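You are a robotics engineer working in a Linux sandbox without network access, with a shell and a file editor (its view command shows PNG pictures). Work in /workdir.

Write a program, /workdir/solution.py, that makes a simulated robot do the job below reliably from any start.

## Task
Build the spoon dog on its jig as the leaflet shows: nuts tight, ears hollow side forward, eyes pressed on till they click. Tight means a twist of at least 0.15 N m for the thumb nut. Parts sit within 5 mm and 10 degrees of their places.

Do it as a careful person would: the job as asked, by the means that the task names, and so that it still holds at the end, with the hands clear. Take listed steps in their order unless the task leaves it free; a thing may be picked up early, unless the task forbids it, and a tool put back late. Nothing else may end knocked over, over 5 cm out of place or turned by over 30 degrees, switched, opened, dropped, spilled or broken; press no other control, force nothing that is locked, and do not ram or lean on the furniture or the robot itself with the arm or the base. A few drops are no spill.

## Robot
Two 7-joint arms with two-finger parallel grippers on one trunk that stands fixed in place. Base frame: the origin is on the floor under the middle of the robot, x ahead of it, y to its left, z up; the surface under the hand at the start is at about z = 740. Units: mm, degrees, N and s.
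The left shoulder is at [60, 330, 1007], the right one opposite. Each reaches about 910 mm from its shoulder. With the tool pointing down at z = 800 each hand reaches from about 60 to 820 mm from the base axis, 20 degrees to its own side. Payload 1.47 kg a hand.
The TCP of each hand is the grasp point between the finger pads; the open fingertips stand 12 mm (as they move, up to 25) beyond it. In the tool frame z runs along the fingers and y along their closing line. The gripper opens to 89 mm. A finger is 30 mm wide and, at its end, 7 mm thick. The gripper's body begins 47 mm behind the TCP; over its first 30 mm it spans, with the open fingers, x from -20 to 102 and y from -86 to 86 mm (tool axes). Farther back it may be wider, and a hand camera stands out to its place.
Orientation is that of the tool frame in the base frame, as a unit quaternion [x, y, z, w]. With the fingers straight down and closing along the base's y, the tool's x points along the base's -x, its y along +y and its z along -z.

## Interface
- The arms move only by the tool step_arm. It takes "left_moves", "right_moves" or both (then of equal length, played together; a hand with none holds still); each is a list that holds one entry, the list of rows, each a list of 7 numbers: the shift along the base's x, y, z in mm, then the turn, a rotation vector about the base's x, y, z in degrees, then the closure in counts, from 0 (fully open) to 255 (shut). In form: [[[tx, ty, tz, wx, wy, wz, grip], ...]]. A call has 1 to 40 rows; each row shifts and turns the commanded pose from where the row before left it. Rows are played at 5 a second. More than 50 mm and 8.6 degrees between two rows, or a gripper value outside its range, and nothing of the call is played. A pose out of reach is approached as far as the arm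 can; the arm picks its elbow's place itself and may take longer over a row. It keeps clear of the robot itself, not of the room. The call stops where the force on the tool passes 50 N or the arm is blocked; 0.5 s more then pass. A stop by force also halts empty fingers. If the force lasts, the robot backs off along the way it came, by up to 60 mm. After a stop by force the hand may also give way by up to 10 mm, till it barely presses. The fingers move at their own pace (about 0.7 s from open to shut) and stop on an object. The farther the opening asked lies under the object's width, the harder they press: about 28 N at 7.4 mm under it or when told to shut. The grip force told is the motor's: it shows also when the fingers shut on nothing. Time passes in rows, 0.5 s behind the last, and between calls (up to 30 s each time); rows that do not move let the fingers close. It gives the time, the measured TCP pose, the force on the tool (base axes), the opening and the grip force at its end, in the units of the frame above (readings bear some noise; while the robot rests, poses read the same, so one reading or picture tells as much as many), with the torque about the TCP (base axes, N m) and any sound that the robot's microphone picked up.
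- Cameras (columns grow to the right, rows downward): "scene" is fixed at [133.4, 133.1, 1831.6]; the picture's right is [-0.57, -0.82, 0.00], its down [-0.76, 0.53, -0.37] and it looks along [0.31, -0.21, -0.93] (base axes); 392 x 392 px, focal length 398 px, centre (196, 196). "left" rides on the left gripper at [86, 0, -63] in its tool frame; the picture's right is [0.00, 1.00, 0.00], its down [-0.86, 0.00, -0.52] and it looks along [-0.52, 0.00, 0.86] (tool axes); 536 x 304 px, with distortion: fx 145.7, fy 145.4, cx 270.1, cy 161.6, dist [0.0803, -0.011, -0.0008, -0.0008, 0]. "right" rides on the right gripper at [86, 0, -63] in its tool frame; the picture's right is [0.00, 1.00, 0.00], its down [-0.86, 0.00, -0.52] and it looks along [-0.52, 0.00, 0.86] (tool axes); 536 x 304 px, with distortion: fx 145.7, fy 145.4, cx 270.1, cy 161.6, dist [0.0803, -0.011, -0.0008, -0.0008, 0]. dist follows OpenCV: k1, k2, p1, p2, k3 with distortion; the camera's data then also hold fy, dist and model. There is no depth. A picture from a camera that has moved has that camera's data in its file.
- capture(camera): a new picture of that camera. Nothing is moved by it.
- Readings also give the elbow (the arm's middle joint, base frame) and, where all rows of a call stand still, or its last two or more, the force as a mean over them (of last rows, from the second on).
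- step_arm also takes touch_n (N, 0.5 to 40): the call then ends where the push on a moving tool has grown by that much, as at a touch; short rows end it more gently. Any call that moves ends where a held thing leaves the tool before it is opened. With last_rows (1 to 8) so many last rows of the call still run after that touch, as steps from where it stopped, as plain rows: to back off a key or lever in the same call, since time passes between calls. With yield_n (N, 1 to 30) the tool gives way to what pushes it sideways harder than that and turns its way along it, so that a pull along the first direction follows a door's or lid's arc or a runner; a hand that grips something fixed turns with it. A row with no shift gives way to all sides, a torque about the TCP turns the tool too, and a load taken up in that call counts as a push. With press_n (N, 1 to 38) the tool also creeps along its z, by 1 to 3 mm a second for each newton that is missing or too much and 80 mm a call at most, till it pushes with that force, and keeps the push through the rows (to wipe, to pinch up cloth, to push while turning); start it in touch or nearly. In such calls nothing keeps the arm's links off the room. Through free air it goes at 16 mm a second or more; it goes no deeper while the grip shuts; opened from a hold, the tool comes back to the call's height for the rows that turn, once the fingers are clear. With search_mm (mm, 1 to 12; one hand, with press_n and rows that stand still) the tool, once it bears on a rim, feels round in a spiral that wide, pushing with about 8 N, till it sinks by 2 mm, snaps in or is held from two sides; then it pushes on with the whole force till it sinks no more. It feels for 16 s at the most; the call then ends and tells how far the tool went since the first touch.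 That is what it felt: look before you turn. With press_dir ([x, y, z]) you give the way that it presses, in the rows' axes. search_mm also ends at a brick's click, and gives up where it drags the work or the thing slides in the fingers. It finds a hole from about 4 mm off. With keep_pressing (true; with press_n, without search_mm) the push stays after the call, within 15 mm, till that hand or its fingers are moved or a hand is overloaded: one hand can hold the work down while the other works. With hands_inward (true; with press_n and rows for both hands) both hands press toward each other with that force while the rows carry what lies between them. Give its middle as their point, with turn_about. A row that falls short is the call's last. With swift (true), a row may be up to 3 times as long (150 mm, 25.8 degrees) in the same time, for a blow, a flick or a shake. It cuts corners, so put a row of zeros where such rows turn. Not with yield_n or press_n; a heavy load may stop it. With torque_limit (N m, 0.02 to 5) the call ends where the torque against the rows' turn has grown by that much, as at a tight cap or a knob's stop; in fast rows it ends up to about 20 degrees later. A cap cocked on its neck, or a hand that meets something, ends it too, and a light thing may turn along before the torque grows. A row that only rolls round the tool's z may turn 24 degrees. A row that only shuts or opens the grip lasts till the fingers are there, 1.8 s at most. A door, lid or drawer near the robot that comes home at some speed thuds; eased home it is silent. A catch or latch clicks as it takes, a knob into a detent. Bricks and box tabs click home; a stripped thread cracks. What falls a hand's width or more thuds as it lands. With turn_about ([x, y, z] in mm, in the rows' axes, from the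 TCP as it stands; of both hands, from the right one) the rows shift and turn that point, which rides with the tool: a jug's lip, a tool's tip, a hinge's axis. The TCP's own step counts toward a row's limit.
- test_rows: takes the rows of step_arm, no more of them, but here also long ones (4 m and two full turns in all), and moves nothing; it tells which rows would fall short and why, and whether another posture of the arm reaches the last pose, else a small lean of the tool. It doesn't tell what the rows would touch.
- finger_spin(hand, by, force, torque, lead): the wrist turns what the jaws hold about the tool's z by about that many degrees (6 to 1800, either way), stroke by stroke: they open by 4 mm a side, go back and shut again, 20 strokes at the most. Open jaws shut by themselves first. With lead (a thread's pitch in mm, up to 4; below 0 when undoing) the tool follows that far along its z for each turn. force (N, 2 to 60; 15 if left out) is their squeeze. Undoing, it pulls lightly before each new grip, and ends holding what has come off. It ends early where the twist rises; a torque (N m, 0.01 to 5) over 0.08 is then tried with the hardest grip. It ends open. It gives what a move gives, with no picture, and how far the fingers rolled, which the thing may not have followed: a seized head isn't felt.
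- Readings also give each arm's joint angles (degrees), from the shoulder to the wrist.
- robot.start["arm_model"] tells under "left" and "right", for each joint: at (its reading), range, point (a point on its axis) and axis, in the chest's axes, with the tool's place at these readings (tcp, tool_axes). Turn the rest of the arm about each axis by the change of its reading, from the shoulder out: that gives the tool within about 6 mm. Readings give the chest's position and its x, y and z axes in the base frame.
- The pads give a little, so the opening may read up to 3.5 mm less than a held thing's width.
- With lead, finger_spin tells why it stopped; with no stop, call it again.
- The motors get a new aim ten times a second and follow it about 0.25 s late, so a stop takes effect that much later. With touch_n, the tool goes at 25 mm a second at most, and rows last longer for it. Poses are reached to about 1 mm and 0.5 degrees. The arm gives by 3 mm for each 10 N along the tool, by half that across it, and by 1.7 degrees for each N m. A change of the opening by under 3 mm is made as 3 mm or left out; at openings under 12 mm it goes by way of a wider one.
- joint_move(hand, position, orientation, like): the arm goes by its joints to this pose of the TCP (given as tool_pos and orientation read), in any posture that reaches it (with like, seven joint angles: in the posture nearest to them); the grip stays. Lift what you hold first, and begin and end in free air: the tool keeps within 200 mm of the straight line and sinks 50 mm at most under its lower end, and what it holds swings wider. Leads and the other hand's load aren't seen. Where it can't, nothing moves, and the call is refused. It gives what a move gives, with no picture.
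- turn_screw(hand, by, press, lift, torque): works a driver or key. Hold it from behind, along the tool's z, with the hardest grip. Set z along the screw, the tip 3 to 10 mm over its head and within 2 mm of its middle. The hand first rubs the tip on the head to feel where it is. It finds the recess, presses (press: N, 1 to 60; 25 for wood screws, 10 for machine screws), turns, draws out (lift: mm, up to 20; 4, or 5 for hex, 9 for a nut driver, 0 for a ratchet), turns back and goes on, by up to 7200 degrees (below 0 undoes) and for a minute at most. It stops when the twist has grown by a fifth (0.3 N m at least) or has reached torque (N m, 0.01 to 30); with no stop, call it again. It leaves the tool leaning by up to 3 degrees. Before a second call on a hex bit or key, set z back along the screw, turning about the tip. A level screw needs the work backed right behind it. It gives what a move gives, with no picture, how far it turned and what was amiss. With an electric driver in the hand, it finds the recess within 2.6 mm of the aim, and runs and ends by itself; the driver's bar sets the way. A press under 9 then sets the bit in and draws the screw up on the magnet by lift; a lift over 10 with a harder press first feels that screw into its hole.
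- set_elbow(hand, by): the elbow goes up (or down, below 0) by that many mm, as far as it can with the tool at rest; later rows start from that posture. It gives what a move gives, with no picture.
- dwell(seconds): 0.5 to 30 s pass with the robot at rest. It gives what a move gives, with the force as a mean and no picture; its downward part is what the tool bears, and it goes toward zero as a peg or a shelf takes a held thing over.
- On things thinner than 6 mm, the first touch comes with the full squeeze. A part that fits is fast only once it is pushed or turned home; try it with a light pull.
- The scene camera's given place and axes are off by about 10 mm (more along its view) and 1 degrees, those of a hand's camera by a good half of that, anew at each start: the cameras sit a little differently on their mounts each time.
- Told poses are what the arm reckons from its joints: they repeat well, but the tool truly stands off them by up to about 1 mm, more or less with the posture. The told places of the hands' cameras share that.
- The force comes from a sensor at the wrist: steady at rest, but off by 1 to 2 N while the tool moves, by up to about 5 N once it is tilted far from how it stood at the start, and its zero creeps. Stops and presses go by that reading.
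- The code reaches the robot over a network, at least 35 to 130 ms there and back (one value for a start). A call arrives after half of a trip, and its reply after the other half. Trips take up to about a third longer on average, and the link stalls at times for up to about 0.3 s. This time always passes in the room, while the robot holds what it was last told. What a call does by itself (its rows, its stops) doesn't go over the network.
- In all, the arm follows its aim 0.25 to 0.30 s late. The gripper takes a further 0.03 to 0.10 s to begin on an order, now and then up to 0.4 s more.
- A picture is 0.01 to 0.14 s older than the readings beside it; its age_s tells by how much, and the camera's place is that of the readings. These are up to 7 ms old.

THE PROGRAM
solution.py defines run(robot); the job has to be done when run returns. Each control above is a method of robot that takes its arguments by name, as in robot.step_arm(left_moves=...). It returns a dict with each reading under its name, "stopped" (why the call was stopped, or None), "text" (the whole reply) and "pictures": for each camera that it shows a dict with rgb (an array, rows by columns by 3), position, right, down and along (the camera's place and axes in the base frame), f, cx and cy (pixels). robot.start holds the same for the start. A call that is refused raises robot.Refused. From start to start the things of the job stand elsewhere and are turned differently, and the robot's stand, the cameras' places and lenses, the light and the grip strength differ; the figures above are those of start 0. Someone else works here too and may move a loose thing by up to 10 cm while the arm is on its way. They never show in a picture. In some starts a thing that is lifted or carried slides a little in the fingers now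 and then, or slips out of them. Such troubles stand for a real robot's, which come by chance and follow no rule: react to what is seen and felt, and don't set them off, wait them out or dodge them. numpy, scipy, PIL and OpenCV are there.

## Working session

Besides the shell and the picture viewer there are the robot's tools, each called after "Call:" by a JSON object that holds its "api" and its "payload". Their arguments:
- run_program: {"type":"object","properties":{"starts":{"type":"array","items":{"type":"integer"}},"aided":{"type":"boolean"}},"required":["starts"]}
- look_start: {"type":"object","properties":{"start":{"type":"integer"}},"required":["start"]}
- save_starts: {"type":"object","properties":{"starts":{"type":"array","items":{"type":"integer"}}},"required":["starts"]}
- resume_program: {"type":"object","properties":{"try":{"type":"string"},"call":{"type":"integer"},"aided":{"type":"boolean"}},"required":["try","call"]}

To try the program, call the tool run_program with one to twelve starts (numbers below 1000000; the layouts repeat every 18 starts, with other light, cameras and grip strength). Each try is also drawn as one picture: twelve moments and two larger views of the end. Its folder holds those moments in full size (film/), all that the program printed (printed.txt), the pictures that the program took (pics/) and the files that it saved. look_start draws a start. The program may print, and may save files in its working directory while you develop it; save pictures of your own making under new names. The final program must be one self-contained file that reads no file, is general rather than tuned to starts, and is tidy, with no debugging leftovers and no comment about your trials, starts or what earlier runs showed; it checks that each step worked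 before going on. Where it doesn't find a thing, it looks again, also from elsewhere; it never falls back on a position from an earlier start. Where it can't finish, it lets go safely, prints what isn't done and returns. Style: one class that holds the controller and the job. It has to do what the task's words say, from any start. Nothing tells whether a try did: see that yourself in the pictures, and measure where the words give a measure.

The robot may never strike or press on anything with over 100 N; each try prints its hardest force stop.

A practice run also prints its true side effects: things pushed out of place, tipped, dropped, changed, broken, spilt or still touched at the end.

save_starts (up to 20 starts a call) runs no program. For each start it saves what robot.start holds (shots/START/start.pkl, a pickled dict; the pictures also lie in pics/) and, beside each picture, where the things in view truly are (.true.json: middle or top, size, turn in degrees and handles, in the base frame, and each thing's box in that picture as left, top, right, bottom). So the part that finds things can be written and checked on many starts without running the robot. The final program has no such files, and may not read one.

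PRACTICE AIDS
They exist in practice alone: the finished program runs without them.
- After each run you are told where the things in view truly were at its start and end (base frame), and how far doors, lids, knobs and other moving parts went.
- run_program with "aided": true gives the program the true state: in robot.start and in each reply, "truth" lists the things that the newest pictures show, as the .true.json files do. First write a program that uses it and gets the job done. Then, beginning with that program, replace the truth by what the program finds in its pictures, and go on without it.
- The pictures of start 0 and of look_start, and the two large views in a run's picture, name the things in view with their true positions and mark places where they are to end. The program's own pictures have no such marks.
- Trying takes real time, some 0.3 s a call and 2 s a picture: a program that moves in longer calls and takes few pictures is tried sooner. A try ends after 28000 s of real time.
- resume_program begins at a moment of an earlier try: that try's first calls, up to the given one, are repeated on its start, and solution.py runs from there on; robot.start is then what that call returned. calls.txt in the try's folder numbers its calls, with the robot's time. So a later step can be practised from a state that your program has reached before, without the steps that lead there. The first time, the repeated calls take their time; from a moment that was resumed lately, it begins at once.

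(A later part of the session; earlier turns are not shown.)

```bash
cd /workdir && cat src/i_plan.py
```

```text
    # ------------------------------------------------------------ choosing grasps

    def holder(self, thing):
        return next((hand for hand in HANDS if self.held[hand] is thing), None)

    def strain(self, hand, tools):
        """A quick guess at how ill each tool pose suits a hand."""
        way, place = tools[..., :3, 2], tools[..., :3, 3]
        stretch, lean = norm(place - 270 * way - self.arms[hand].point[1]), angle(way, -Z)
        tips = place[..., 2] + 23 * way[..., 2] - 15 * np.abs(tools[..., 2, 0])
        body = place[..., 2] - 70 * way[..., 2] - 45 * np.sqrt(1.001 - way[..., 2] ** 2)
        fine = (stretch < 745) & (lean < 125) & (np.minimum(tips, body) > TABLE)
        return np.where(fine, (lean / 40) ** 2 + (np.maximum(0, stretch - 660) / 50) ** 2, np.inf)

    def grasp_cost(self, hand, tools, grasps, points, margin, arrives, spins):
        """How tight and awkward it is to come and go with the tool at each pose; infinite if it can't be done."""
        clear = np.zeros(len(tools))
        sites = np.unique(np.column_stack([grasps.width, grasps.centre]), axis=0, return_inverse=True)[1].ravel()
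        for site in range(sites.max() + 1):
            free = np.flatnonzero(sites == site)
            width, centre = grasps.width[free[0]], apply(tools[free], 20 * Z[None]).mean((0, 1))
            near = around(points, centre)
            free = free[hand_clearance(tools[free], opening(width), near[norm(near - centre) < 24], margin) >= margin]
            clear[free] = np.inf
            moves = [(opening(width), 0, shift(0, 0, -back)) for back in (0, 25, 50, 75)]
            moves += [(width, rise, np.eye(4)) for rise in (0, 15, 35)[:3 if arrives else 1]]
            moves += [(width + 13, -2, turn(Z, degrees)) for degrees in range(0, 180, 30) if spins and arrives]
            for gap, rise, move in moves:
                clear[free] = np.minimum(clear[free], self.room(shift(rise * Z) @ tools[free] @ move, gap, near))
                free = free[clear[free] >= margin]
        cost = np.where(clear >= margin, (np.maximum(0, 5 - clear) / 2.5) ** 2, np.inf)
        for back in (0, 75):
            free = np.isfinite(cost)
            cost[free] += self.posture_cost(hand, tools[free] @ shift(0, 0, -back), thinned(points, 12.0))[0] / 2
        return cost

    def cheapest(self, hand, thing, start=True, goals=None, screwed=False, count=1, limit=30.0):
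        """The cheapest grasps with which a hand can take a thing where it is, let go of it at one of the goals,
        or both."""
        held = self.held[hand] is thing
        grasps = Record(**vars(grasps_of(thing.kind)))
        grasps.cost = grasps.cost + self.shunned[hand, thing.kind]
        if held:
            grasps = Record(tool=inv(thing.in_hand)[None], cost=np.zeros(1), width=np.array([thing.width]),
                            centre=thing.centre[None])
        if screwed:
            grasps = some(grasps, along_axis(grasps))
        stations = [thing.pose @ thing.likes] * (start and not held) + [goals] * (goals is not None)
        points = self.obstacles(hand, thing, with_other=False)
        tools = [poses @ grasps.tool[:, None] for poses in stations]
        costs = [self.strain(hand, each) for each in tools]
        sure = [np.full(each.shape, np.inf) for each in costs]
        for side in list(range(len(stations)))[::-1] * (40 if len(grasps.cost) else 0):
            total = np.sort(grasps.cost + sum(each.min(1) for each in sure))
            bound = min(limit, total[min(count, len(total)) - 1] - 0.7)
            hope = costs[side] + (grasps.cost + sum(each.min(1) for each in costs if each is not costs[side]))[:, None]
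            open_ = np.flatnonzero((hope < bound) & np.isinf(sure[side]) & (costs[side] < sure[side].min(1)[:, None]))
            if len(open_):
                at = np.unravel_index(open_[np.argsort(hope.ravel()[open_])[:300]], hope.shape)
                costs[side][at] += self.grasp_cost(hand, tools[side][at], some(grasps, at[0]), points,
                                                   0.3 if held else 1.3, stations[side] is goals, screwed)
                sure[side][at] = costs[side][at]
        total = grasps.cost + sum(each.min(1) for each in sure)
        return [Record(hand=hand, cost=total[at], **{key: getattr(grasps, key)[at] for key in ("tool", "width", "centre")},
                       poses=[poses[each[at].argmin()] for poses, each in zip(stations, sure)], then="mount")
                for at in np.argsort(total)[:count] if total[at] < limit]

    def shun(self, way):
        """Makes a grasp that led to a mishap, and those like it, dearer."""
        grasps = grasps_of(way.thing.kind)
        alike = (np.abs(grasps.width - way.width) < 0.1) & (norm(grasps.centre - way.centre) < 1)
        self.shunned[way.hand, way.thing.kind] += 1.5 * (alike & (angle(grasps.tool[:, :3, 2], way.tool[:3, 2]) < 20))

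    def free_spots(self, thing):
        """Places on the bare table with room for a thing and in reach of both hands, the best first."""
        spots = ground_at(TABLE)[::6, ::6].reshape(-1, 3)
        size = norm(thing.points[:, :2] - thing.middle[:2]).max()
        points = [apply(each.pose, each.kind.mesh.faces.reshape(-1, 3) if each.kind is LEAFLET else each.points)
                  for each in self.things if each is not thing]
        free = cKDTree(np.concatenate(points + [self.obstacles(HANDS[0], thing, False)])[:, :2]).query(spots[:, :2])[0] - size
        fine = on_table(spots, self.jig, size + 35) & ~on_slab(spots, self.jig, -size - 50) & (free > 18)
        fine &= np.all([~on_slab(spots, each, -size - 15) for each in self.things if each.slab], 0)
        fine &= spots[:, 0] < self.jig.pose[0, 3] + 60
        stretch = np.max([norm((spots - arm.point[0])[:, :2]) for arm in self.arms.values()], 0)
        worth = free.clip(0, 65) - 0.3 * np.maximum(stretch - 580, 0) - 0.3 * np.maximum(330 - spots[:, 0], 0)
        chosen = []
        for spot in spots[fine][np.argsort(-worth[fine])]:
            if len(chosen) < 3 and all(norm(spot - earlier) > 60 for earlier in chosen):
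                chosen.append(spot)
        return chosen

    def ways_aside(self, thing, hands):
        """Ways to set a thing down on the table."""
        rests = thing.rests[:1] if thing.kind in STEADY else thing.rests[1:3]
        for spot in self.free_spots(thing):
            goals = np.array([shift(spot + Z) @ spin @ shift(-apply(rest, thing.middle) * [1, 1, 0]) @ rest
                              for rest in rests for spin in SPINS[::2]])
            for hand in hands:
                for way in self.cheapest(hand, thing, goals=goals):
                    way.then = "set down"
                    yield way

    def ways_by_table(self, thing, hands, goals, screwed):
        """Ways to a goal that set the thing down and take it anew."""
        for way in self.ways_aside(thing, hands):
            lying = make_thing(thing.kind, way.poses[-1])
            self.things[self.things.index(thing)] = lying
            onward = [each.cost for hand in HANDS for each in self.cheapest(hand, lying, True, goals, screwed)]
            self.things[self.things.index(lying)] = thing
            way.cost += min(onward, default=np.inf) + 3
            yield way

    def meeting(self, giver, gives, takes, middle):
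        """The cost and pose of the best place in the air for a thing on which both hands have these grasps."""
        grasps = {giver: gives, other(giver): takes}
        base = pose(Rotation.align_vectors(-Y, grasps["left"][:3, 2] - grasps["right"][:3, 2])[0].as_matrix())
        x, y = self.jig.pose[:2, 3]
        poses = np.array([shift(x - 110, y / 3, z) @ turn(Z, yaw) @ turn(X, roll) @ turn(Y, pitch) @ base @ shift(-middle)
                          for z in (900, 970) for yaw in (-25, 0, 25) for roll in (-25, 0, 25) for pitch in range(0, 360, 30)])
        cost = sum(0.2 * self.strain(hand, poses @ grasp) for hand, grasp in grasps.items()) + (poses[:, 2, 3] - 900) / 150
        poses, cost, joints = poses[np.argsort(cost)[:70]], np.sort(cost)[:70], {}
        points = thinned(np.concatenate([apply(each.pose, each.points) for each in self.things
                                         if each not in self.held.values()] + [TRUNK]), 10.0)
        for hand, grasp in grasps.items():
            awkward, joints[hand] = self.posture_cost(hand, poses @ grasp, points)
            cost += awkward + self.posture_cost(hand, poses @ grasp @ shift(0, 0, -70), points)[0] / 2
            cost[self.room(poses @ grasp, 30, points) < 24] = np.inf
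        cost[self.between_arms(giver, joints[giver], joints[other(giver)]) < 10] = np.inf
        return cost.min(), poses[cost.argmin()]

    def ways_by_air(self, thing, giver, goals, screwed):
        """Ways to a goal that pass the thing from one hand to the other."""
        taking = self.cheapest(other(giver), thing, False, goals, screwed, 150, 9.0)
        giving = self.cheapest(giver, thing, count=300, limit=9.0) if taking else []
        if not giving:
            return
        likes = thing.likes[::3]
        gives, takes = np.array([way.tool for way in giving]), np.array([like @ way.tool for way in taking for like in likes])
        cost = np.add.outer([way.cost for way in giving], np.repeat([way.cost for way in taking], len(likes)))
        cost += (np.maximum(0, 95 - angle(gives[:, None, :3, 2], takes[:, :3, 2])) / 18) ** 2
        order, count = np.argsort(cost, axis=None)[:16000], 0
        for first, second in (np.unravel_index(order[at:at + 800], cost.shape) for at in range(0, len(order), 800)):
            widths = np.array([(giving[a].width, taking[b // len(likes)].width) for a, b in zip(first, second)])
            between, clear = inv(gives[first]) @ takes[second], np.zeros(len(first))
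            for mine, theirs in np.unique(widths, axis=0):
                free = np.flatnonzero((widths == (mine, theirs)).all(1))
                clear[free] = 6.0
                for poses, gap, their_gap in ((between, opening(theirs), mine), (inv(between), opening(mine), theirs),
                                              (between, theirs, mine), (between @ shift(0, 0, -20), opening(theirs), mine)):
                    clear[free] = np.minimum(clear[free], hand_clearance(poses[free], gap, hand_points(round(their_gap)), 6.0))
                    free = free[clear[free] > 1.8]
            total = np.where(clear > 1.8, cost[first, second] + (6 - clear) ** 2 / 6, np.inf)
            for at in np.argsort(total)[:min(3, np.isfinite(total).sum())]:
                way, onward = Record(**vars(giving[first[at]])), taking[second[at] // len(likes)]
                awkward, way.meeting = self.meeting(giver, way.tool, takes[second[at]], thing.middle)
                way.taker = Record(hand=other(giver), tool=takes[second[at]], width=onward.width,
                                   centre=apply(likes[second[at] % len(likes)], onward.centre))
                way.cost, way.then = total[at] + awkward + 3, "pass"
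                count += np.isfinite(awkward)
                yield way
            if count >= 4:
                return

    def plan(self, things, step):
        """The cheapest way to bring one of the things to a step's seat."""
        goals = self.find(step.support).pose @ step.seat @ step.kind.likes
        screwed, ways = step.finish == "screw", []
        for detour in (False, True):
            for thing in things:
                hands = [self.holder(thing)] if self.holder(thing) else HANDS
                if detour:
                    new = [way for hand in hands for way in self.ways_by_air(thing, hand, goals, screwed)]
                    new += itertools.islice(self.ways_by_table(thing, hands, goals, screwed), 4 * (thing.kind in STEADY or not new))
                else:
                    new = [way for hand in hands for way in self.cheapest(hand, thing, True, goals, screwed)]
                for way in new:
                    way.thing = thing
                ways += new
                if min((way.cost for way in ways), default=np.inf) < (14 if detour else 3):
                    break
            best = min(ways, key=lambda way: way.cost, default=None)
            if best and best.cost < (np.inf if detour else 16 if self.holder(things[0]) else 9):
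                return best
        raise Trouble(f"no way to bring the {step.name} to its place")
```

```bash
cd /workdir && cat src/j_job.py
```

```text
    # ------------------------------------------------------------ taking and leaving things

    def side_views(self, hand, base, away):
        """Two tool poses beside the given one that show what is before the fingers from different sides."""
        offsets = np.array(list(itertools.product((-50, -25, 0), (-45, -25, 0, 25, 45), (0, 25, 55))), float)
        moves = offsets @ np.array([base[:3, 0], base[:3, 1], away])
        tools = np.array([shift(move * share) @ base for move in moves for share in (0.25, 0.5, 0.75, 1)] + [base])
        clear = self.tool_room(hand, tools)
        joints, awkward = inverse(self.arms[hand], np.concatenate([tools[3::4], [base]]))
        fine = (clear[:-1].reshape(-1, 4).min(1) > min(12, clear[-1] - 2)) & np.isfinite(awkward[:-1])
        fine &= np.abs(joints[:-1] - joints[-1]).max(1) < 60
        if not fine.any():
            raise Trouble(f"the {hand} hand has no room to look")
        return [tools[3::4][np.where(fine, offsets @ [-0.6, side, -0.4], -np.inf).argmax()] for side in (1, -1)]

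    def come_up_to(self, hand, target, away, short):
        """Brings the tool to that many mm short of a pose, by way of places that show it from different sides.
        Returns the pictures from these places."""
        near, base = shift(away * short) @ target, shift(away * (short + 25)) @ target
        first, second = self.side_views(hand, base, away)
        self.travel(hand, first, 2)
        pictures = [self.picture(hand)]
        for way in ((base, second), (base, near)):
            self.line(hand, *way, stride=20.0, rest=2)
            pictures.append(self.picture(hand))
        return pictures

    def locate(self, pictures, thing, T):
        """The pose, near the given one, that a loose or held thing has in close pictures."""
        seen = make_thing(thing.kind, T)
        level = stands(seen) and not self.holder(thing)
        doubt = np.array([2.5, 2.5, 1.5, *((0.4, 0.4, 2.5) if level else (3, 3, 4))])
        if len(thing.likes) > 1 and not level:
            doubt[3:] = 8
        others = [each for each in self.things if each is not thing]
        if self.holder(thing):
            fingers = make_kind("fingers", finger_mesh(self.gap(self.holder(thing))), 9.0)
            others.append(make_thing(fingers, self.tool(self.holder(thing))))
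        score = fit(pictures, seen, doubt, others, rounds=4)
        self.note("locate", thing.name, score, "was", thing.score, untwist(inv(T) @ seen.pose) * [1, 1, 1, 57.3, 57.3, 57.3])
        if score < min(0.33, 0.6 * thing.score):
            raise Lost(thing, f"the {thing.name} isn't where it was")
        if len(thing.likes) > 1:
            return shift(middle_of(seen)) @ pose(Rotation.align_vectors(seen.pose[:3, 2], T[:3, 2])[0].as_matrix() @ T[:3, :3]) @ shift(-thing.middle)
        return seen.pose

    def take(self, thing, way, T):
        """Closes a hand on a thing that has about that pose."""
        hand, giver, tip = way.hand, self.holder(thing), finger_tip(way.width)
        self.set_gap(hand, opening(way.width))
        points = apply(inv(way.tool), thing.points)
        depth = tip - points[(np.abs(points[:, 0]) < 20) & (np.abs(points[:, 1]) < way.width / 2 + 12), 2].min()
        short = min(depth, 40) + 10
        T = self.locate(self.come_up_to(hand, T @ way.tool, -(T @ way.tool)[:3, 2], short), thing, T)
        target = T @ way.tool
        if not giver:
            thing.pose = T
            if self.room(target[None], opening(way.width), around(self.obstacles(hand, thing), target[:3, 3]))[0] < -0.7:
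                raise Trouble(f"no room for the fingers at the {thing.name}")
        self.line(hand, target @ shift(0, 0, 5 - short), stride=5.0)
        met = self.feel(hand, target, 5.0, 4.0)
        off = (inv(target) @ self.tool(hand))[:3, 3]
        self.note("at grasp", thing.name, off, met)
        if off[2] < -2.5:
            self.line(hand, self.tool(hand) @ shift(0, 0, -short))
            raise Lost(thing, f"the fingers met something at the {thing.name}")
        self.set_gap(hand, 0.0)
        self.note("closed", self.gap(hand), "for", way.width, self.readings[hand + "_ft_force"])
        if not way.width - 4.5 < self.gap(hand) < way.width + 2.5:
            self.let_go(hand, short, way.width)
            raise Lost(thing, f"the fingers didn't close on the {thing.name}")
        in_hand = inv(self.tool(hand)) @ T
        thing.in_hand = shift(0, -apply(in_hand, way.centre)[1], 0) @ in_hand
        if giver:
            self.let_go(giver, 50, thing.width)
        thing.width, thing.centre, thing.gap = way.width, way.centre, self.gap(hand)
        self.held[hand], thing.pose = thing, self.tool(hand) @ thing.in_hand

    def let_go(self, hand, distance, width):
        """Opens the fingers and draws them back."""
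        self.held[hand] = None
        self.set_gap(hand, opening(width))
        backs = [self.tool(hand) @ shift(0, 0, -length) for length in (distance, distance / 2, 12)]
        reached = np.isfinite(inverse(self.arms[hand], np.array(backs), self.joints(hand))[1])
        self.line(hand, backs[reached.argmax() if reached.any() else -1], stride=8.0)

    def lift(self, hand):
        """Raises what a hand has just taken, slantwise if something is over it."""
        ways = [Z] + [unit(turn(Z, yaw)[:3, 0] + rise * Z) for rise in (1.2, 0.4) for yaw in range(0, 360, 45)]
        lengths = np.array([13, 18, 24, 30, 37, 45])
        tools = np.array([shift(way * length) @ self.tool(hand) for way in ways for length in lengths])
        clear = self.tool_room(hand, tools).reshape(len(ways), -1)
        best = 0 if clear[0].min() > 2 else clear.clip(None, 8).min(1).argmax()
        self.line(hand, shift(ways[best] * 45) @ self.tool(hand), stride=6.0)
        self.check_hold(hand)

    def check_hold(self, hand):
        thing = self.held[hand]
        if self.gap(hand) < thing.gap - max(0.8, 0.3 * thing.gap):
            self.held[hand] = None
            raise Lost(thing, f"the {thing.name} slipped out of the fingers")

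    def measure_hold(self, hand, pictures):
        """Fits the pose that a thing has in the hand to that hand's pictures; returns how far it was off."""
        self.check_hold(hand)
        thing = self.held[hand]
        own = [Record(**{**vars(picture), "told": np.eye(4), "load": picture.load[:0]}) for picture in pictures]
        fits, centre = [], apply(thing.in_hand, thing.centre)
        ray = unit((centre - self.mounts[hand][:3, 3]) * [1, 0, 1])
        for doubt, axes in (([0.6, 0.4, 0.03, 1.2, 1.5, 1.2], np.column_stack([np.cross(Y, ray), Y, ray])),
                            ([1, 0.6, 3, 2.5, 7, 4], np.eye(3))):
            seen = make_thing(thing.kind, thing.in_hand)
            seen.score = fit(own, seen, np.array(doubt), axes=pose(axes, centre), rounds=4)
            fits.append(seen)
        seen = fits[int(fits[1].score > 1.15 * fits[0].score + 0.02)]
        self.note("in hand", thing.name, [round(each.score, 2) for each in fits], seen.marks,
                  apply(seen.pose, thing.centre) - apply(thing.in_hand, thing.centre), untwist(seen.pose @ inv(thing.in_hand))[3:] * 57.3)
        change = apart(thing.kind, seen.pose, thing.in_hand)
        thing.in_hand = seen.pose
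        thing.pose = self.tool(hand) @ thing.in_hand
        return change

    def set_aside(self, hand, goal):
        """Sets what a hand holds down on the table."""
        thing = self.held[hand]
        self.travel(hand, shift(0, 0, 25) @ goal @ inv(thing.in_hand), 2)
        self.measure_hold(hand, [self.picture(hand)])
        target = goal @ inv(thing.in_hand)
        self.line(hand, shift(0, 0, 6) @ target, stride=6.0)
        self.feel(hand, shift(0, 0, -4) @ target, 3.0, 1.5)
        self.note("set down", thing.name, (inv(goal) @ thing.pose)[:3, 3])
        self.let_go(hand, 40, thing.width)

    def carry_out(self, way):
        """Does the next move of a plan: takes its thing, sets it down or passes it on."""
        hand, thing = way.hand, way.thing
        self.note("way", thing.name, hand, way.then, way.cost, "width", way.width, "tip", apply(way.tool, finger_tip(way.width) * Z),
                  "z", way.tool[:3, 2], "leans", [round(angle((T @ way.tool)[:3, 2], -Z)) for T in way.poses])
        self.park(other(hand))
        if not self.held[hand]:
            self.take(thing, way, way.poses[0])
            self.lift(hand)
        elif way.then == "set down":
            self.set_aside(hand, way.poses[-1])
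        else:
            self.travel(hand, way.meeting @ inv(thing.in_hand), 2)
            self.measure_hold(hand, [self.picture(hand)])
            self.take(thing, way.taker, thing.pose)

    # ------------------------------------------------------------ mounting

    def align(self, pictures, support):
        """Fits the pose that a support has for the hand that took the pictures, and carries the dog along."""
        before, turns = support.pose, [1.0, 1.0, 3.0]
        if support.kind is not SKULL:
            support.pose = pose(self.jig.pose[:3, :3], middle_of(support)) @ shift(-support.middle)
            turns = [0.03, 0.03, 0.1]
        score = fit(pictures, support, np.array([1.8, 1.8, 1.2, *turns]),
                    [each for each in self.things if each not in self.held.values()], rounds=4)
        change = shift(middle_of(support) - apply(before, support.middle))
        self.note("align", support.name, score, support.marks, untwist(inv(before) @ support.pose) * [1, 1, 1, 57.3, 57.3, 57.3])
        if score < 0.22:
            support.pose = before
            raise Trouble(f"the {support.name} isn't as it should be")
        for thing in self.things:
            if thing is not support and support.kind is not SKULL and (thing.placed or thing is self.jig):
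                thing.pose = change @ thing.pose

    def press(self, hand, force, rows=9):
        """Pushes down with that force, aslant by as much as the arm gives outward under it."""
        outward = unit((self.tool(hand)[:3, 3] - self.arms[hand].point[0]) * [1, 1, 0])
        self.play(hand, self.still(hand, rows), press_n=force, press_dir=unit(-Z - 0.26 * outward).tolist())

    def off_seat(self, hand, goal):
        return self.held[hand].pose[:3, 3] - goal[:3, 3]

    def peck(self, hand, step, goal, spot):
        """Lowers the held part over a spot near its seat till it touches or is well in. Tells where it then is."""
        off = self.off_seat(hand, goal)
        rise = max(step.entry + 3.5 - off[2], 4.0 * (off[2] < step.entry + 1.5))
        moves = [(0, 0, rise / 2), (0, 0, rise / 2), (*(spot - off[:2]), 0), (0, 0, 0)]
        self.play(hand, [[*move, 0, 0, 0, self.grip[hand]] for move in moves])
        self.feel(hand, shift(0, 0, step.inside - 4.5 - self.off_seat(hand, goal)[2]) @ self.tool(hand), 3.0, 1.0)
        self.note("  peck", spot, self.off_seat(hand, goal))
        return self.off_seat(hand, goal)

    def find_way_in(self, hand, step, goal):
        """Pecks about over a seat till the held part goes in. A shallow seat is told by the height of its rim."""
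        inside, tries = step.inside, []
        if step.finish == "click":
            inside = self.peck(hand, step, goal, np.array([0.0, 4.0]))[2] - 2.5
        for _ in range(18):
            tries.append(self.peck(hand, step, goal, likeliest_hole(np.array(tries), step.play)))
            if tries[-1][2] < inside:
                self.note("  in after", len(tries), step.name, tries[-1])
                return True
        return False

    def lower(self, hand, step, goal):
        """Lowers a part that has gone in onto its seat, working it free where it catches. Tells if it got there."""
        for force in (3, 4, 6, 8, 4, 6, 8):
            before = self.off_seat(hand, goal)[2]
            met = self.feel(hand, shift(0, 0, -before - 3.5) @ self.tool(hand), force, 2.0 if before > 8 else 1.0)
            short = self.off_seat(hand, goal)[2]
            self.note("  down", self.off_seat(hand, goal), met, self.readings[hand + "_ft_force"])
            if not met or short < 1.5 or short < 2.8 and before - short < 0.4:
                break
            if force == 8:
                self.play(hand, self.still(hand, 3), press_n=7, search_mm=2, press_dir=[0, 0, -1])
                self.note("  search", self.off_seat(hand, goal))
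                self.press(hand, 1, 6)
        return abs(self.off_seat(hand, goal)[2]) < 2.8

    def insert(self, hand, step, goal):
        """Puts the held part on its seat, or as far as it goes by hand, from just over it."""
        target = goal @ inv(self.held[hand].in_hand)
        self.line(hand, shift(0, 0, step.entry + 4) @ target, stride=2.5)
        if not (self.find_way_in(hand, step, goal) and (step.finish != "rest" or self.lower(hand, step, goal))):
            short = self.off_seat(hand, goal)[2]
            self.line(hand, shift(0, 0, step.entry + 10 - short) @ self.tool(hand), stride=5.0)
            raise Trouble(f"the {step.name} stays {short:.1f} mm off its seat")

    def tighten(self, hand, step):
        """Spins a nut down its stud till it is tight."""
        thing, self.held[hand], rolled = self.held[hand], None, 0.0
        for _ in range(6):
            reply = self.call("finger_spin", hand=hand, by=1800, force=20, torque=NUT_TORQUE, lead=PITCH)
            self.grip[hand] = counts(self.gap(hand))
            rolled += reply.get("fingers rolled", 0.0)
            self.note("spin", rolled, (self.tool(hand) @ thing.in_hand)[:3, 3] - (self.find(SPINE).pose @ step.seat)[:3, 3])
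            if "torque asked for" in (reply["stopped"] or ""):
                return True
            if rolled * PITCH / 360 > step.entry + 2:
                break
        return False

    def press_till_click(self, hand, forces):
        start = self.tool(hand)[2, 3]
        for force in forces:
            if not self.clicked() and start - self.tool(hand)[2, 3] < 3:
                self.press(hand, force)
                self.note("press", force, self.tool(hand)[2, 3] - start, self.readings[hand + "_ft_force"])
        self.press(hand, 5, 12)
        self.note("eased", self.tool(hand)[2, 3] - start, self.readings[hand + "_ft_force"])

    def press_from_above(self, eye):
        """Presses an eye that sits on its pin home with the shut fingers' tips."""
        top = middle_of(eye) + (eye.middle[2] + finger_tip(0)) * Z
        tools, choices = np.array([facing(top, yaw) for yaw in range(0, 360, 15)]), []
        for hand in HANDS:
            points = self.obstacles(hand, eye, with_other=False)
            awkward = self.posture_cost(hand, shift(0, 0, 25) @ tools, thinned(points, 12.0))[0]
            awkward -= self.room(tools, 0, around(points, top)).clip(None, 3)
            choices.append((awkward.min(), hand, tools[awkward.argmin()]))
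        _, hand, target = min(choices, key=lambda choice: choice[0])
        self.park(other(hand))
        self.set_gap(hand, 0.0)
        self.travel(hand, shift(0, 0, 25) @ target)
        self.line(hand, shift(0, 0, 8) @ target, stride=5.0)
        if self.feel(hand, shift(0, 0, -3) @ target, 3.0, 1.0):
            self.note("tips", self.tool(hand)[:3, 3] - target[:3, 3])
            self.press_till_click(hand, (15, 24, 31, 38))
        self.line(hand, shift(0, 0, 30) @ target, stride=6.0)
        self.set_gap(hand, 20.0)

    def clicked(self):
        """Whether an eye was heard to click on, and not to pop off since."""
        heard = " ".join(self.sounds)
        return max(heard.rfind("snap"), heard.rfind("click")) > heard.rfind("pop")

    def mount(self, step, way):
        """Puts the part that a hand holds in its place, lets go and checks the result."""
        hand, thing, support = way.hand, way.thing, self.find(step.support)
        self.park(other(hand))
        like = inv(support.pose @ step.seat) @ way.poses[-1]
        pictures = self.come_up_to(hand, way.poses[-1] @ inv(thing.in_hand), Z, step.entry + 9)
        self.measure_hold(hand, pictures)
        self.align(pictures, support)
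        self.sounds, goal = [], support.pose @ step.seat @ like
        if len(thing.likes) > 1:
            goal = goal @ turn(Z, heading(inv(goal) @ thing.pose) * goal[2, 2])
        self.insert(hand, step, goal)
        if step.finish == "click":
            self.press_till_click(hand, (12, 18, 23, 28))
        fast = step.finish != "screw" or self.tighten(hand, step)
        self.let_go(hand, 35, thing.width)
        self.inspect(hand, step, thing)
        if step.finish == "click" and not self.clicked():
            self.press_from_above(thing)
            fast = self.clicked()
        if not fast:
            raise Trouble(f"the {step.name} isn't fast")
        thing.placed, step.thing = True, thing

    def inspect(self, hand, step, thing):
        """Checks in new pictures that a part sits in its place."""
        thing.pose = goal = self.find(step.support).pose @ step.seat
        base, pictures = self.tool(hand), []
        for view in self.side_views(hand, base, Z):
            self.line(hand, base, view, rest=2)
            pictures.append(self.picture(hand))
        pivot = shift(goal[:3, 3] + Z * (POST_TOP + 10) * (step.seat[2, 3] < 0))
        score = fit(pictures, thing, np.array([0.6, 0.6, 2.0, 2.5, 2.5, 2.5]), self.things, pivot, rounds=4)
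        self.note("inspect", step.name, score, thing.marks, middle_of(thing) - apply(goal, thing.middle), untwist(inv(goal) @ thing.pose)[3:] * 57.3)
        if score < 0.25:
            raise Lost(thing, f"the {step.name} isn't in its place")
        thing.pose = goal

    # ------------------------------------------------------------ the job

    def way_to_clear(self, step):
        """The next move in setting aside what a hand holds to no purpose, or what lies where the dog is to stand."""
        things = [thing for thing in self.held.values() if thing and thing.kind is not step.kind]
        if not any(self.held.values()) and step in self.steps[:5]:
            things = [thing for thing in self.things
                      if thing.kind in (NUT, EYE) and not thing.placed and on_slab(middle_of(thing), self.jig, -4)]
        for thing in things:
            hands = [self.holder(thing)] if self.holder(thing) else HANDS
            way = min(itertools.islice(self.ways_aside(thing, hands), 3), key=lambda way: way.cost, default=None)
            if way:
                way.thing = thing
                return way
        return None

    def next_way(self, step):
        """The next move toward a step's end."""
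        things = [thing for thing in self.things if thing.kind is step.kind and not thing.placed]
        if not things:
            self.search([step.kind])
            things = [thing for thing in self.things if thing.kind is step.kind and not thing.placed]
        if not things:
            raise Trouble(f"no {step.kind.name} is to be seen")
        things = [thing for thing in things if self.holder(thing)] or things
        return self.way_to_clear(step) or self.plan(sorted(things, key=lambda thing: -thing.pose[2, 2]), step)

    def do(self, step):
        """Does one step of the leaflet, with new tries after mishaps."""
        mishaps = []
        for _ in range(40):
            way = None
            try:
                if self.lost_at is not None and not any(self.held.values()):
                    self.search(self.missing())
                way = self.next_way(step)
                if way.then == "mount" and self.holder(way.thing):
                    return self.mount(step, way)
                self.carry_out(way)
            except Trouble as trouble:
                self.note("TROUBLE", trouble)
                mishaps.append(str(trouble))
                if way:
                    self.shun(way)
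                if isinstance(trouble, Lost) and not self.holder(trouble.thing):
                    self.things.remove(trouble.thing)
                    self.lost_at = middle_of(trouble.thing)
                if len(mishaps) > 10 or not way and mishaps.count(mishaps[-1]) > 1:
                    break
        raise Trouble(f"the {step.name} can't be mounted: {mishaps[-1] if mishaps else 'too many moves'}")

    def prepare(self):
        pictures = self.find_the_jig()
        self.calibrate_cameras(pictures)
        self.search(self.missing(), pictures[6:])
```

```bash
cd /workdir && cat src/f_find.py
```

```text
# ---------------------------------------------------------------- finding things

CELL = 2.5
GROUND = np.stack(np.meshgrid(np.arange(130, 1080, CELL), np.arange(-580, 800, CELL), indexing="ij"), -1)


def ground_at(height):
    return np.dstack([GROUND, np.full(GROUND.shape[:2], height)])


def in_sight(picture):
    """The pixels that show the room and not the camera's own hand."""
    mask = np.ones(picture.rgb.shape[:2], np.uint8)
    corners = pixels(picture, apply(inv(picture.mounts[picture.hand]), finger_screen(picture.gap)))
    for triangle in corners[(corners > -999).all((1, 2))]:
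        cv2.fillConvexPoly(mask, np.int32(triangle), 0)
    mask[:3] = 0
    mask[int(pixels(picture, apply(inv(picture.mounts[picture.hand]), np.array([[35.0, 0, -44]])))[0, 1]):] = 0
    return cv2.erode(mask, np.ones((7, 7), np.uint8))


def blend(pictures, maps, points):
    """The mean of the pictures' maps at points in the room, the nearer cameras counting more."""
    total, weight = 0.0, 0.0
    for picture, image in zip(pictures, maps):
        spots = project(picture, points)
        seen = in_frame(picture, spots) * sample(in_sight(picture), spots, cv2.INTER_NEAREST)
        seen = seen * (300 / norm(points - camera(picture)[:3, 3])) ** 2
        total, weight = total + seen * sample(image, spots), weight + seen
    return (total / (weight + 0.05)).astype(np.float32)


def colours(picture):
    """Each pixel's blue against its red, its green against both, and its brightness, as logarithms."""
    red, green, blue = np.log(cv2.GaussianBlur(picture.rgb.astype(np.float32), (0, 0), 0.6) + 6).transpose(2, 0, 1)
    return np.dstack([blue - red, green - (red + blue) / 2, (red + green + blue) / 3])


def best_slab(image, extent, headings, border=15.0):
    """Where, and how well, a rectangle covers the high parts of a map of the ground and little else."""
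    (x0, x1), (y0, y1) = extent
    half = int((np.abs(extent).max() * 1.45 + border) / CELL)
    around = np.dstack([*np.mgrid[-half:half + 1, -half:half + 1] * CELL, np.zeros((2 * half + 1,) * 2)])
    best = (-np.inf, None)
    for degrees in headings:
        x, y, _ = apply(turn(Z, -degrees), around).transpose(2, 0, 1)
        out = np.max([x0 - x, x - x1, y0 - y, y - y1], 0)
        inner, outer = out < 0, (out >= 0) & (out < border)
        match = cv2.filter2D(image, -1, np.float32(inner / inner.sum() - 0.5 * outer / outer.sum()),
                             borderType=cv2.BORDER_CONSTANT)
        at = np.unravel_index(match.argmax(), match.shape)
        if match[at] > best[0]:
            best = (float(match[at]), shift(*GROUND[at], 0) @ turn(Z, degrees))
    return best


def table_colour(picture):
    """The usual colour of the blue table top in a picture."""
    colour = colours(picture)[::2, ::2].reshape(-1, 3)
    return np.median(colour[colour[:, 0] > 0.6 * np.percentile(colour[:, 0], 92)], 0)


def find_jig(pictures):
    """The pose of the dark plate on the blue table, or None."""
    maps = []
    for picture in pictures:
        colour, table = colours(picture), table_colour(picture)
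        blue = (colour[..., 0] / table[0]).clip(0, 1)
        dark = (np.abs(colour[..., 0]) < 0.4 * table[0]) & (colour[..., 2] < table[2] + 0.15)
        maps.append(np.float32(dark - 2 * (blue > 0.6)))
    match, T = best_slab(blend(pictures, maps, ground_at(TABLE + 12)), PLATE, range(-96, -83, 3))
    return shift(0, 0, TABLE + 12) @ T if match > 0.7 else None


def find_leaflet(pictures, jig):
    """The pose of the white sheet that leans behind the jig."""
    white = []
    for picture in pictures:
        colour, table = colours(picture), table_colour(picture)
        white.append(np.float32((np.abs(colour[..., 0]) < 0.4 * table[0]) & (colour[..., 2] > table[2] + 0.2)))
    start = shift(jig.pose[0, 3] + 120, jig.pose[1, 3] - 13, TABLE)
    across = np.linspace(-205, 205, 21)
    lean = turn(Y, 32)
    inner = apply(lean, np.array([[0, y, z] for y in across for z in (4, 10, 16, 40)]
                                 + [[0, y, z] for y in (-205, -200, 200, 205) for z in range(20, 160, 14)]))
    outer = np.array([[x, y, 0] for y in across for x in (-5, -12)])
    outer = np.vstack([outer, apply(lean, np.array([[0, y, z] for y in (-216, 216) for z in range(20, 160, 10)]))])

    def poses(guesses):
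        return np.array([start @ shift(x, y, 0) @ turn(Z, degrees) for x, y, degrees in guesses])

    def merit(guesses):
        T = poses(guesses)
        return blend(pictures, white, apply(T, inner)).mean(1) - blend(pictures, white, apply(T, outer)).mean(1)

    return poses([climb(merit, np.array([30.0, 45.0, 5.0]), 500, 5)])[0]


def on_table(points, jig, margin=0.0):
    (x0, x1), (y0, y1) = TABLE_TOP
    x, y = points[..., 0] - jig.pose[0, 3], points[..., 1] - jig.pose[1, 3]
    return (x > x0 + margin) & (x < x1 - margin) & (y > y0 + margin) & (y < y1 - margin)


def on_slab(points, thing, margin=0.0):
    (x0, x1), (y0, y1) = thing.slab
    x, y, _ = np.moveaxis(apply(inv(thing.pose), points), -1, 0)
    return (x > x0 + margin) & (x < x1 - margin) & (y > y0 + margin) & (y < y1 - margin)


def nearest_pictures(pictures, body, count):
    """The pictures that show most of a body."""
    points = apply(body.pose, body.points[::len(body.points) // 30 + 1])
    worth = []
    for picture in pictures:
        spots = project(picture, points)
        seen = in_frame(picture, spots) * sample(in_sight(picture), spots[None], cv2.INTER_NEAREST)[0]
        worth.append((seen / norm(points - camera(picture)[:3, 3])).mean())
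    return [pictures[number] for number in np.argsort(worth)[::-1][:count] if worth[number] > 0]


def find_board(pictures, kind, jig, known):
    """The wooden board of that kind on the table, beside the known ones, or None."""
    maps = []
    for picture in pictures:
        colour = colours(picture)
        maps.append(np.float32(colour[..., 0] < -0.35) - (colour[..., 0] > 0.2))
    ground = ground_at(TABLE + 10)
    free = np.all([on_table(ground, jig, -30)] + [~on_slab(ground, board, -5) for board in known], 0)
    match, T = best_slab(np.where(free, blend(pictures, maps, ground), np.float32(-1)), kind.slab, range(-120, -59, 2))
    if match < 0.7:
        return None
    board = make_thing(kind, shift(0, 0, TABLE + 10) @ T)
    board.score = fit(nearest_pictures(pictures, board, 5), board, np.array([3, 3, 0.03, 0.01, 0.01, 1.5]))
    return board if board.score > 0.2 else None


def drawn(picture, shapes):
    """The pixels on and close to convex shapes that are given by their corners in the picture."""
    mask = np.zeros(picture.rgb.shape[:2], np.uint8)
    for corners in shapes:
        if corners.min() > -999:
            cv2.fillConvexPoly(mask, np.int32(corners + 0.5), 1)
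    return cv2.dilate(mask, cv2.getStructuringElement(cv2.MORPH_ELLIPSE, (5, 5)))


def covered(picture, things):
    """The pixels that these things take up, all but the level tops of slabs."""
    shapes = []
    for thing in things:
        faces = apply(thing.pose, thing.mesh.faces)
        if thing.slab:
            faces = faces[(thing.mesh.faces[..., 2].max(1) > 1) | ~on_slab(faces, thing, -1).all(1)]
        if thing.kind is not LEAFLET:
            shapes += list(project(picture, faces))
        elif ((spots := project(picture, apply(thing.pose, thing.points))) > -999).any():
            shapes.append(cv2.convexHull(np.float32(spots[spots[:, 0] > -999])))
    return drawn(picture, shapes)


def surfaces(picture, jig, things):
    """For each pixel, 1 where the bare table should show, 2 and more for the slabs' tops, else 0."""
    height, width = picture.rgb.shape[:2]
    ways = rays(picture, np.mgrid[:width, :height].T).reshape(height, width, 3)
    eye = camera(picture)[:3, 3]
    ways = ways / np.maximum(-ways[..., 2:], 0.02)
    on_ground = eye + ways * (eye[2] - TABLE)
    label = on_table(on_ground, jig, 3).astype(np.uint8)
    for number, slab in enumerate(thing for thing in things if thing.slab):
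        on_top = eye + ways * (eye[2] - slab.pose[2, 3])
        label[on_slab(on_ground, slab, -1) | on_slab(on_top, slab, -1)] = 0
        label[on_slab(on_top, slab, 1)] = 2 + number
    patch = np.ones((3, 3), np.uint8)
    return label * (cv2.dilate(label, patch) == cv2.erode(label, patch)) * in_sight(picture) * (1 - covered(picture, things))


def clues(picture, jig, things):
    """For each pixel, how much it looks like steel, brass or black that the known things don't account for,
    and whether that can be told at all."""
    label, colour = surfaces(picture, jig, things), colours(picture)
    usual = colour.copy()
    for number in np.unique(label[label > 0]):
        part = label == number
        plain = np.float32(part & (norm((colour - np.median(colour[part], 0)) * [1, 2, 0.4]) < 0.2))
        sums = cv2.blur(np.dstack([colour * plain[..., None], plain]), (31, 31))[part]
        usual[part] = (sums[:, :3] + 0.02 * np.median(colour[part], 0)) / (sums[:, 3:] + 0.02)
    blue, green, light = np.moveaxis(colour - usual, -1, 0)
    brass = np.minimum(-colour[..., 0] - 0.55, -blue - 0.12) / 0.25
    steel = (np.maximum(np.hypot(blue, 1.5 * green), 0.9 * light) - 0.12) / 0.25
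    steel[drawn(picture, project(picture, apply(jig.pose, jig.mesh.edges[jig.mesh.painted]))) > 0] = 0.3
    black = np.minimum((-light - 0.15) / 0.35, (colour[..., 0] + 0.6) / 0.25)
    copper = np.minimum(-0.2 * colour[..., 0] - colour[..., 1] - 0.07, -0.2 * blue - green - 0.04) / 0.08
    maps = np.dstack([steel.clip(0, 1) * (1 - 0.7 * brass.clip(0, 1)), np.maximum(brass, copper), black, label])
    return (maps.clip(0, 1) * (label > 0)[..., None]).astype(np.float32)


def occupancy(pictures, jig, things, low, high):
    """For each cell of a box in the room, how much the pictures agree that a new thing of each colour is there."""
    axes = [np.arange(a, b, CELL, dtype=np.float32) for a, b in zip(low, high)]
    cells = np.stack(np.meshgrid(*axes, indexing="ij"), -1)
    total = np.zeros((*cells.shape[:3], 4), np.float32)
    for picture in pictures:
        maps, view = clues(picture, jig, things), np.float32(inv(camera(picture)))
        near = np.nonzero(norm(cells[:, :, 0] - np.float32(camera(picture)[:3, 3])) < 420)
        for part in np.array_split(np.transpose(near), len(near[0]) // 8000 + 1) if len(near[0]) else ():
            points = apply(view, cells[tuple(part.T)])
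            spots = pixels(picture, points)
            weight = in_frame(picture, spots) * 250 ** 2 / np.maximum(np.einsum("ijk,ijk->ij", points, points), 150 ** 2)
            total[tuple(part.T)] += sample(maps, spots) * weight[..., None]
    return Record(low=np.array(low, float), share=np.moveaxis(total[..., :3] / (total[..., 3:] + 0.35), -1, 0).copy())


def filled(volume, colour, points):
    """The share of agreeing pictures at points in the room."""
    cells = np.moveaxis((points - volume.low) / CELL, -1, 0)
    return map_coordinates(volume.share[colour], cells, order=1)


def apart(kind, first, second):
    """How far a shape's points lie from where they are in another pose, likes taken as the same."""
    points = kind.points[::len(kind.points) // 40 + 1]
    return norm(apply(first @ kind.likes, points) - apply(second, points)).mean(1).min()


def distinct(kind, rated, count, least):
    """The best of rated poses that differ from each other."""
    chosen = []
    for value, T in sorted(rated, key=lambda guess: -guess[0])[:60 * count]:
        if len(chosen) < count and all(apart(kind, T, earlier) > least for _, earlier in chosen):
            chosen.append((value, T))
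    return chosen


def floor_under(points, things, margin=-3.0):
    """The height of the table, or of a slab on it, under points."""
    height = np.full(points.shape[:-1], TABLE)
    for thing in things:
        if thing.slab:
            height[on_slab(points, thing, margin)] = thing.pose[2, 3]
    return height


def rough_poses(kind, volume, things, count):
    """The poses in which a shape, lying on the floor, fills most of what the pictures agree on."""
    share = volume.share[kind.colour]
    spread = kind.points[np.unique(np.round(kind.points / (0.06 * kind.radius + 2)), axis=0, return_index=True)[1]]
    spread = np.random.default_rng(0).permutation(spread)[:150]
    anchor = spread[norm(spread[:, None] - spread).clip(0, 12).sum(1).argmin()]
    padded, rated = np.pad(share, 1), []
    for rest in kind.rests:
        rise = TABLE + apply(rest, anchor)[2] - volume.low[2]
        layers = slice(int(max(0, rise - 3) / CELL), int((rise + 17) / CELL) + 1)
        cells = np.argwhere(share[:, :, layers] > 0.35) + [0, 0, layers.start]
        cells = np.int32(cells[np.argsort(-share[tuple(cells.T)])[:8000:1 + len(cells) // 3000]])
        for yaw in range(0, 360, int(np.clip(250 / kind.radius, 4, 30))) if len(cells) else ():
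            T = pose((turn(Z, yaw) @ rest)[:3, :3])
            steps, kept = np.int32(np.round(apply(T, spread - anchor) / CELL)) + 1, cells
            for used, keep in ((14, 120), (len(steps), 3)):
                at = (kept[:, None] + steps[:used]).clip(0, np.int32(padded.shape) - 1)
                merit = padded[at[..., 0], at[..., 1], at[..., 2]].mean(1)
                best = np.argsort(-merit)[:keep]
                kept = kept[best]
            rated += [(value, shift(volume.low + cell * CELL) @ T @ shift(-anchor))
                      for value, cell in zip(merit[best], kept)]
    rated = [closer_pose(kind, volume, things, T, spread) for _, T in distinct(kind, rated, 3 * count, 0.25 * kind.radius + 4)]
    return [T for share, T in distinct(kind, rated, count, 0.1 * kind.radius + 3) if share > 0.33]


def closer_pose(kind, volume, things, T, spread):
    """How well a shape fills the volume in the best pose near that one, and that pose."""
    middle = apply(T, kind.middle)

    def poses(guesses):
        result = np.tile(np.eye(4), (len(guesses), 1, 1))
        result[:, :3, :3], result[:, :3, 3] = Rotation.from_rotvec(guesses[:, 3:], degrees=True).as_matrix(), middle + guesses[:, :3]
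        return result @ shift(-middle) @ T

    def merit(guesses):
        points = apply(poses(guesses), spread)
        height = (points[..., 2] - floor_under(points, things)).min(1)
        return filled(volume, kind.colour, points).mean(1) - 0.02 * np.maximum(np.abs(height - 0.5) - 2, 0)

    best = climb(merit, np.array([3, 3, 4, 5, 5, 5]), 120, 5)[None]
    return merit(best)[0], poses(best)[0]


def set_down(thing, things):
    """Raises or lowers a thing onto the floor."""
    points = apply(thing.pose, thing.points)
    under = points[norm((points - points.mean(0))[:, :2]) < 30]
    lowest = points[points[:, 2] < points[:, 2].min() + 1]
    thing.pose[2, 3] += np.median(floor_under(lowest if len(lowest) > 8 else under, things)) - points[:, 2].min()


def stands(thing):
    """Whether a thing is upright or upside down on a broad base, and so level."""
    return abs(thing.pose[2, 2]) > 0.99 and thing.kind in STEADY


def levelled(T, point):
    """A nearly upright or upside-down pose, made exactly so about one of its points."""
    up, middle = T[:3, 2] * np.sign(T[2, 2]), apply(T, point)
    return shift(middle) @ turn(np.cross(up, Z), angle(up, Z)) @ shift(-middle) @ T


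def afloat(thing, things):
    """How far a thing would have to sink before it rests on something, or reaches into the floor."""
    points = apply(thing.pose, thing.points)
    others = np.concatenate([apply(each.pose, each.points) for each in things if each is not thing])
    slopes = np.array(list(itertools.product((-0.16, -0.08, 0, 0.08, 0.16), repeat=2)))
    heights = points[:, 2] - floor_under(points, things) + slopes @ (points - points.mean(0))[:, :2].T
    above = min(heights.min(1).max(), 3 * cKDTree(others).query(points, distance_upper_bound=12)[0].min() - 2)
    return max(above, (floor_under(points, things, 2.0) - points[:, 2]).max())


def tried(pictures, kind, T, things):
    """A thing fitted from a rough pose, with the score of that fit."""
    thing = make_thing(kind, T)
    doubt = np.array([2, 2, 2, 4, 4, 3])
    if stands(thing):
        thing.pose = levelled(T, kind.middle)
        set_down(thing, things)
        doubt = np.array([2.5, 2.5, 0.7, 0.3, 0.3, 3])
    elif len(kind.likes) > 1:
        doubt = np.array([2, 2, 1, 6, 6, 10])
    thing.score = fit(nearest_pictures(pictures, thing, 5), thing, doubt, things)
    thing.score -= 0.04 * np.clip(afloat(thing, things) - 2, 0, 6)
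    return thing


def small_things(pictures, kind, volume, things, count, sure):
    """For each spot of a small round kind's colour, the thing of that kind that fits there best. It is taken
    to be upright where that gives a score above `sure`."""
    size = kind.radius / CELL
    places = volume.low + CELL * np.moveaxis(np.mgrid[:volume.share.shape[1], :volume.share.shape[2], :1][..., 0], 0, -1)
    places[..., 2] = floor_under(places, things) + 1.3 * kind.middle[2]
    share = filled(volume, kind.colour, places)
    spots = gaussian_filter(share, 0.4 * size) - gaussian_filter(share, 1.5 * size)
    peaks = (spots == maximum_filter(spots, int(3 * size))) & (spots > 0.08)
    places = places[peaks][np.argsort(-spots[peaks])[:count + 6]]

    def best_at(place, rests):
        fitted = []
        for rest in rests:
            for yaw in range(0, 360, 360 if abs(rest[2, 2]) > 0.99 else 30):
                thing = make_thing(kind, turn(Z, yaw) @ rest)
                thing.pose[:3, 3] += place - middle_of(thing)
                set_down(thing, things)
                fitted.append(tried(pictures, kind, thing.pose, things))
        return max(fitted, key=lambda thing: thing.score)

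    result = [best_at(place, kind.rests[:1]) for place in places]
    if sum(thing.score > sure for thing in result) < count and len(kind.rests) > 1:
        for place, upright in list(zip(places, result))[:count + 1]:
            if upright.score <= sure:
                result.append(best_at(place, kind.rests[1:4]))
                result[-1].score -= 0.03
    return result


def find_parts(pictures, jig, things, kinds, low, high, lowest_score, sure=0.58):
    """Things of these kinds (one for each time a kind is named) in a box of the room, as far as they are found,
    and the doubtful finds."""
    volume, found, wanted = occupancy(pictures, jig, things, low, high), [], list(kinds)
    for least in (0.48, lowest_score):
        rated, doubtful = [], []
        for kind in {kind.name: kind for kind in wanted}.values():
            if len(kind.likes) > 1:
                rated += small_things(pictures, kind, volume, things + found, wanted.count(kind), sure)
            else:
                rated += [tried(pictures, kind, T, things + found) for T in rough_poses(kind, volume, things, 6)]
        for thing in sorted(rated, key=lambda thing: -thing.score):
            points = apply(thing.pose, thing.points)
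            taken = [apply(each.pose, each.points) for each in things + found]
            overlap = (cKDTree(np.concatenate(taken)).query(points, distance_upper_bound=3)[0] < 3).mean()
            if overlap > 0.25 or thing.kind not in wanted:
                continue
            if thing.score < least:
                doubtful.append(thing)
            else:
                wanted.remove(thing.kind)
                found.append(thing)
                near = np.zeros(volume.share.shape[1:], bool)
                near[tuple(np.int32((points - volume.low) / CELL + 0.5).clip(0, np.array(near.shape) - 1).T)] = True
                volume.share[:, maximum_filter(near, 7)] = 0
    return found, doubtful


def reconsidered(pictures, jig, thing, others):
    """A thing in the pose, of all that it may have about its place, that the pictures bear out best."""
    reach = 25 + 1.7 * thing.radius
    low, high = (np.append(middle_of(thing)[:2] + side * reach, TABLE + rise) for side, rise in ((-1, -2), (1, TALLEST_PART + 16)))
    found = find_parts(pictures, jig, others, [thing.kind], low, high, 0.27, 1.0)[0]
    best = max([tried(pictures, thing.kind, thing.pose, others)] + found, key=lambda thing: thing.score)
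    long = np.linalg.eigh(np.cov(thing.points.T))[1][:, 2]
    way, guesses = best.pose[:3, :3] @ long, []
    for rest, flip in itertools.product(thing.rests if len(thing.likes) == 1 else (), (0, 180)):
        lies = rest[:3, :3] @ long
        guess = make_thing(thing.kind, turn(Z, flip + np.degrees(np.arctan2(way[1], way[0]) - np.arctan2(lies[1], lies[0]))) @ rest)
        guess.pose[:3, 3] += middle_of(best) - middle_of(guess)
        set_down(guess, others)
        guesses.append(tried(pictures, thing.kind, tried(pictures, thing.kind, guess.pose, others).pose, others))
    return max([best] + guesses, key=lambda thing: thing.score)
```

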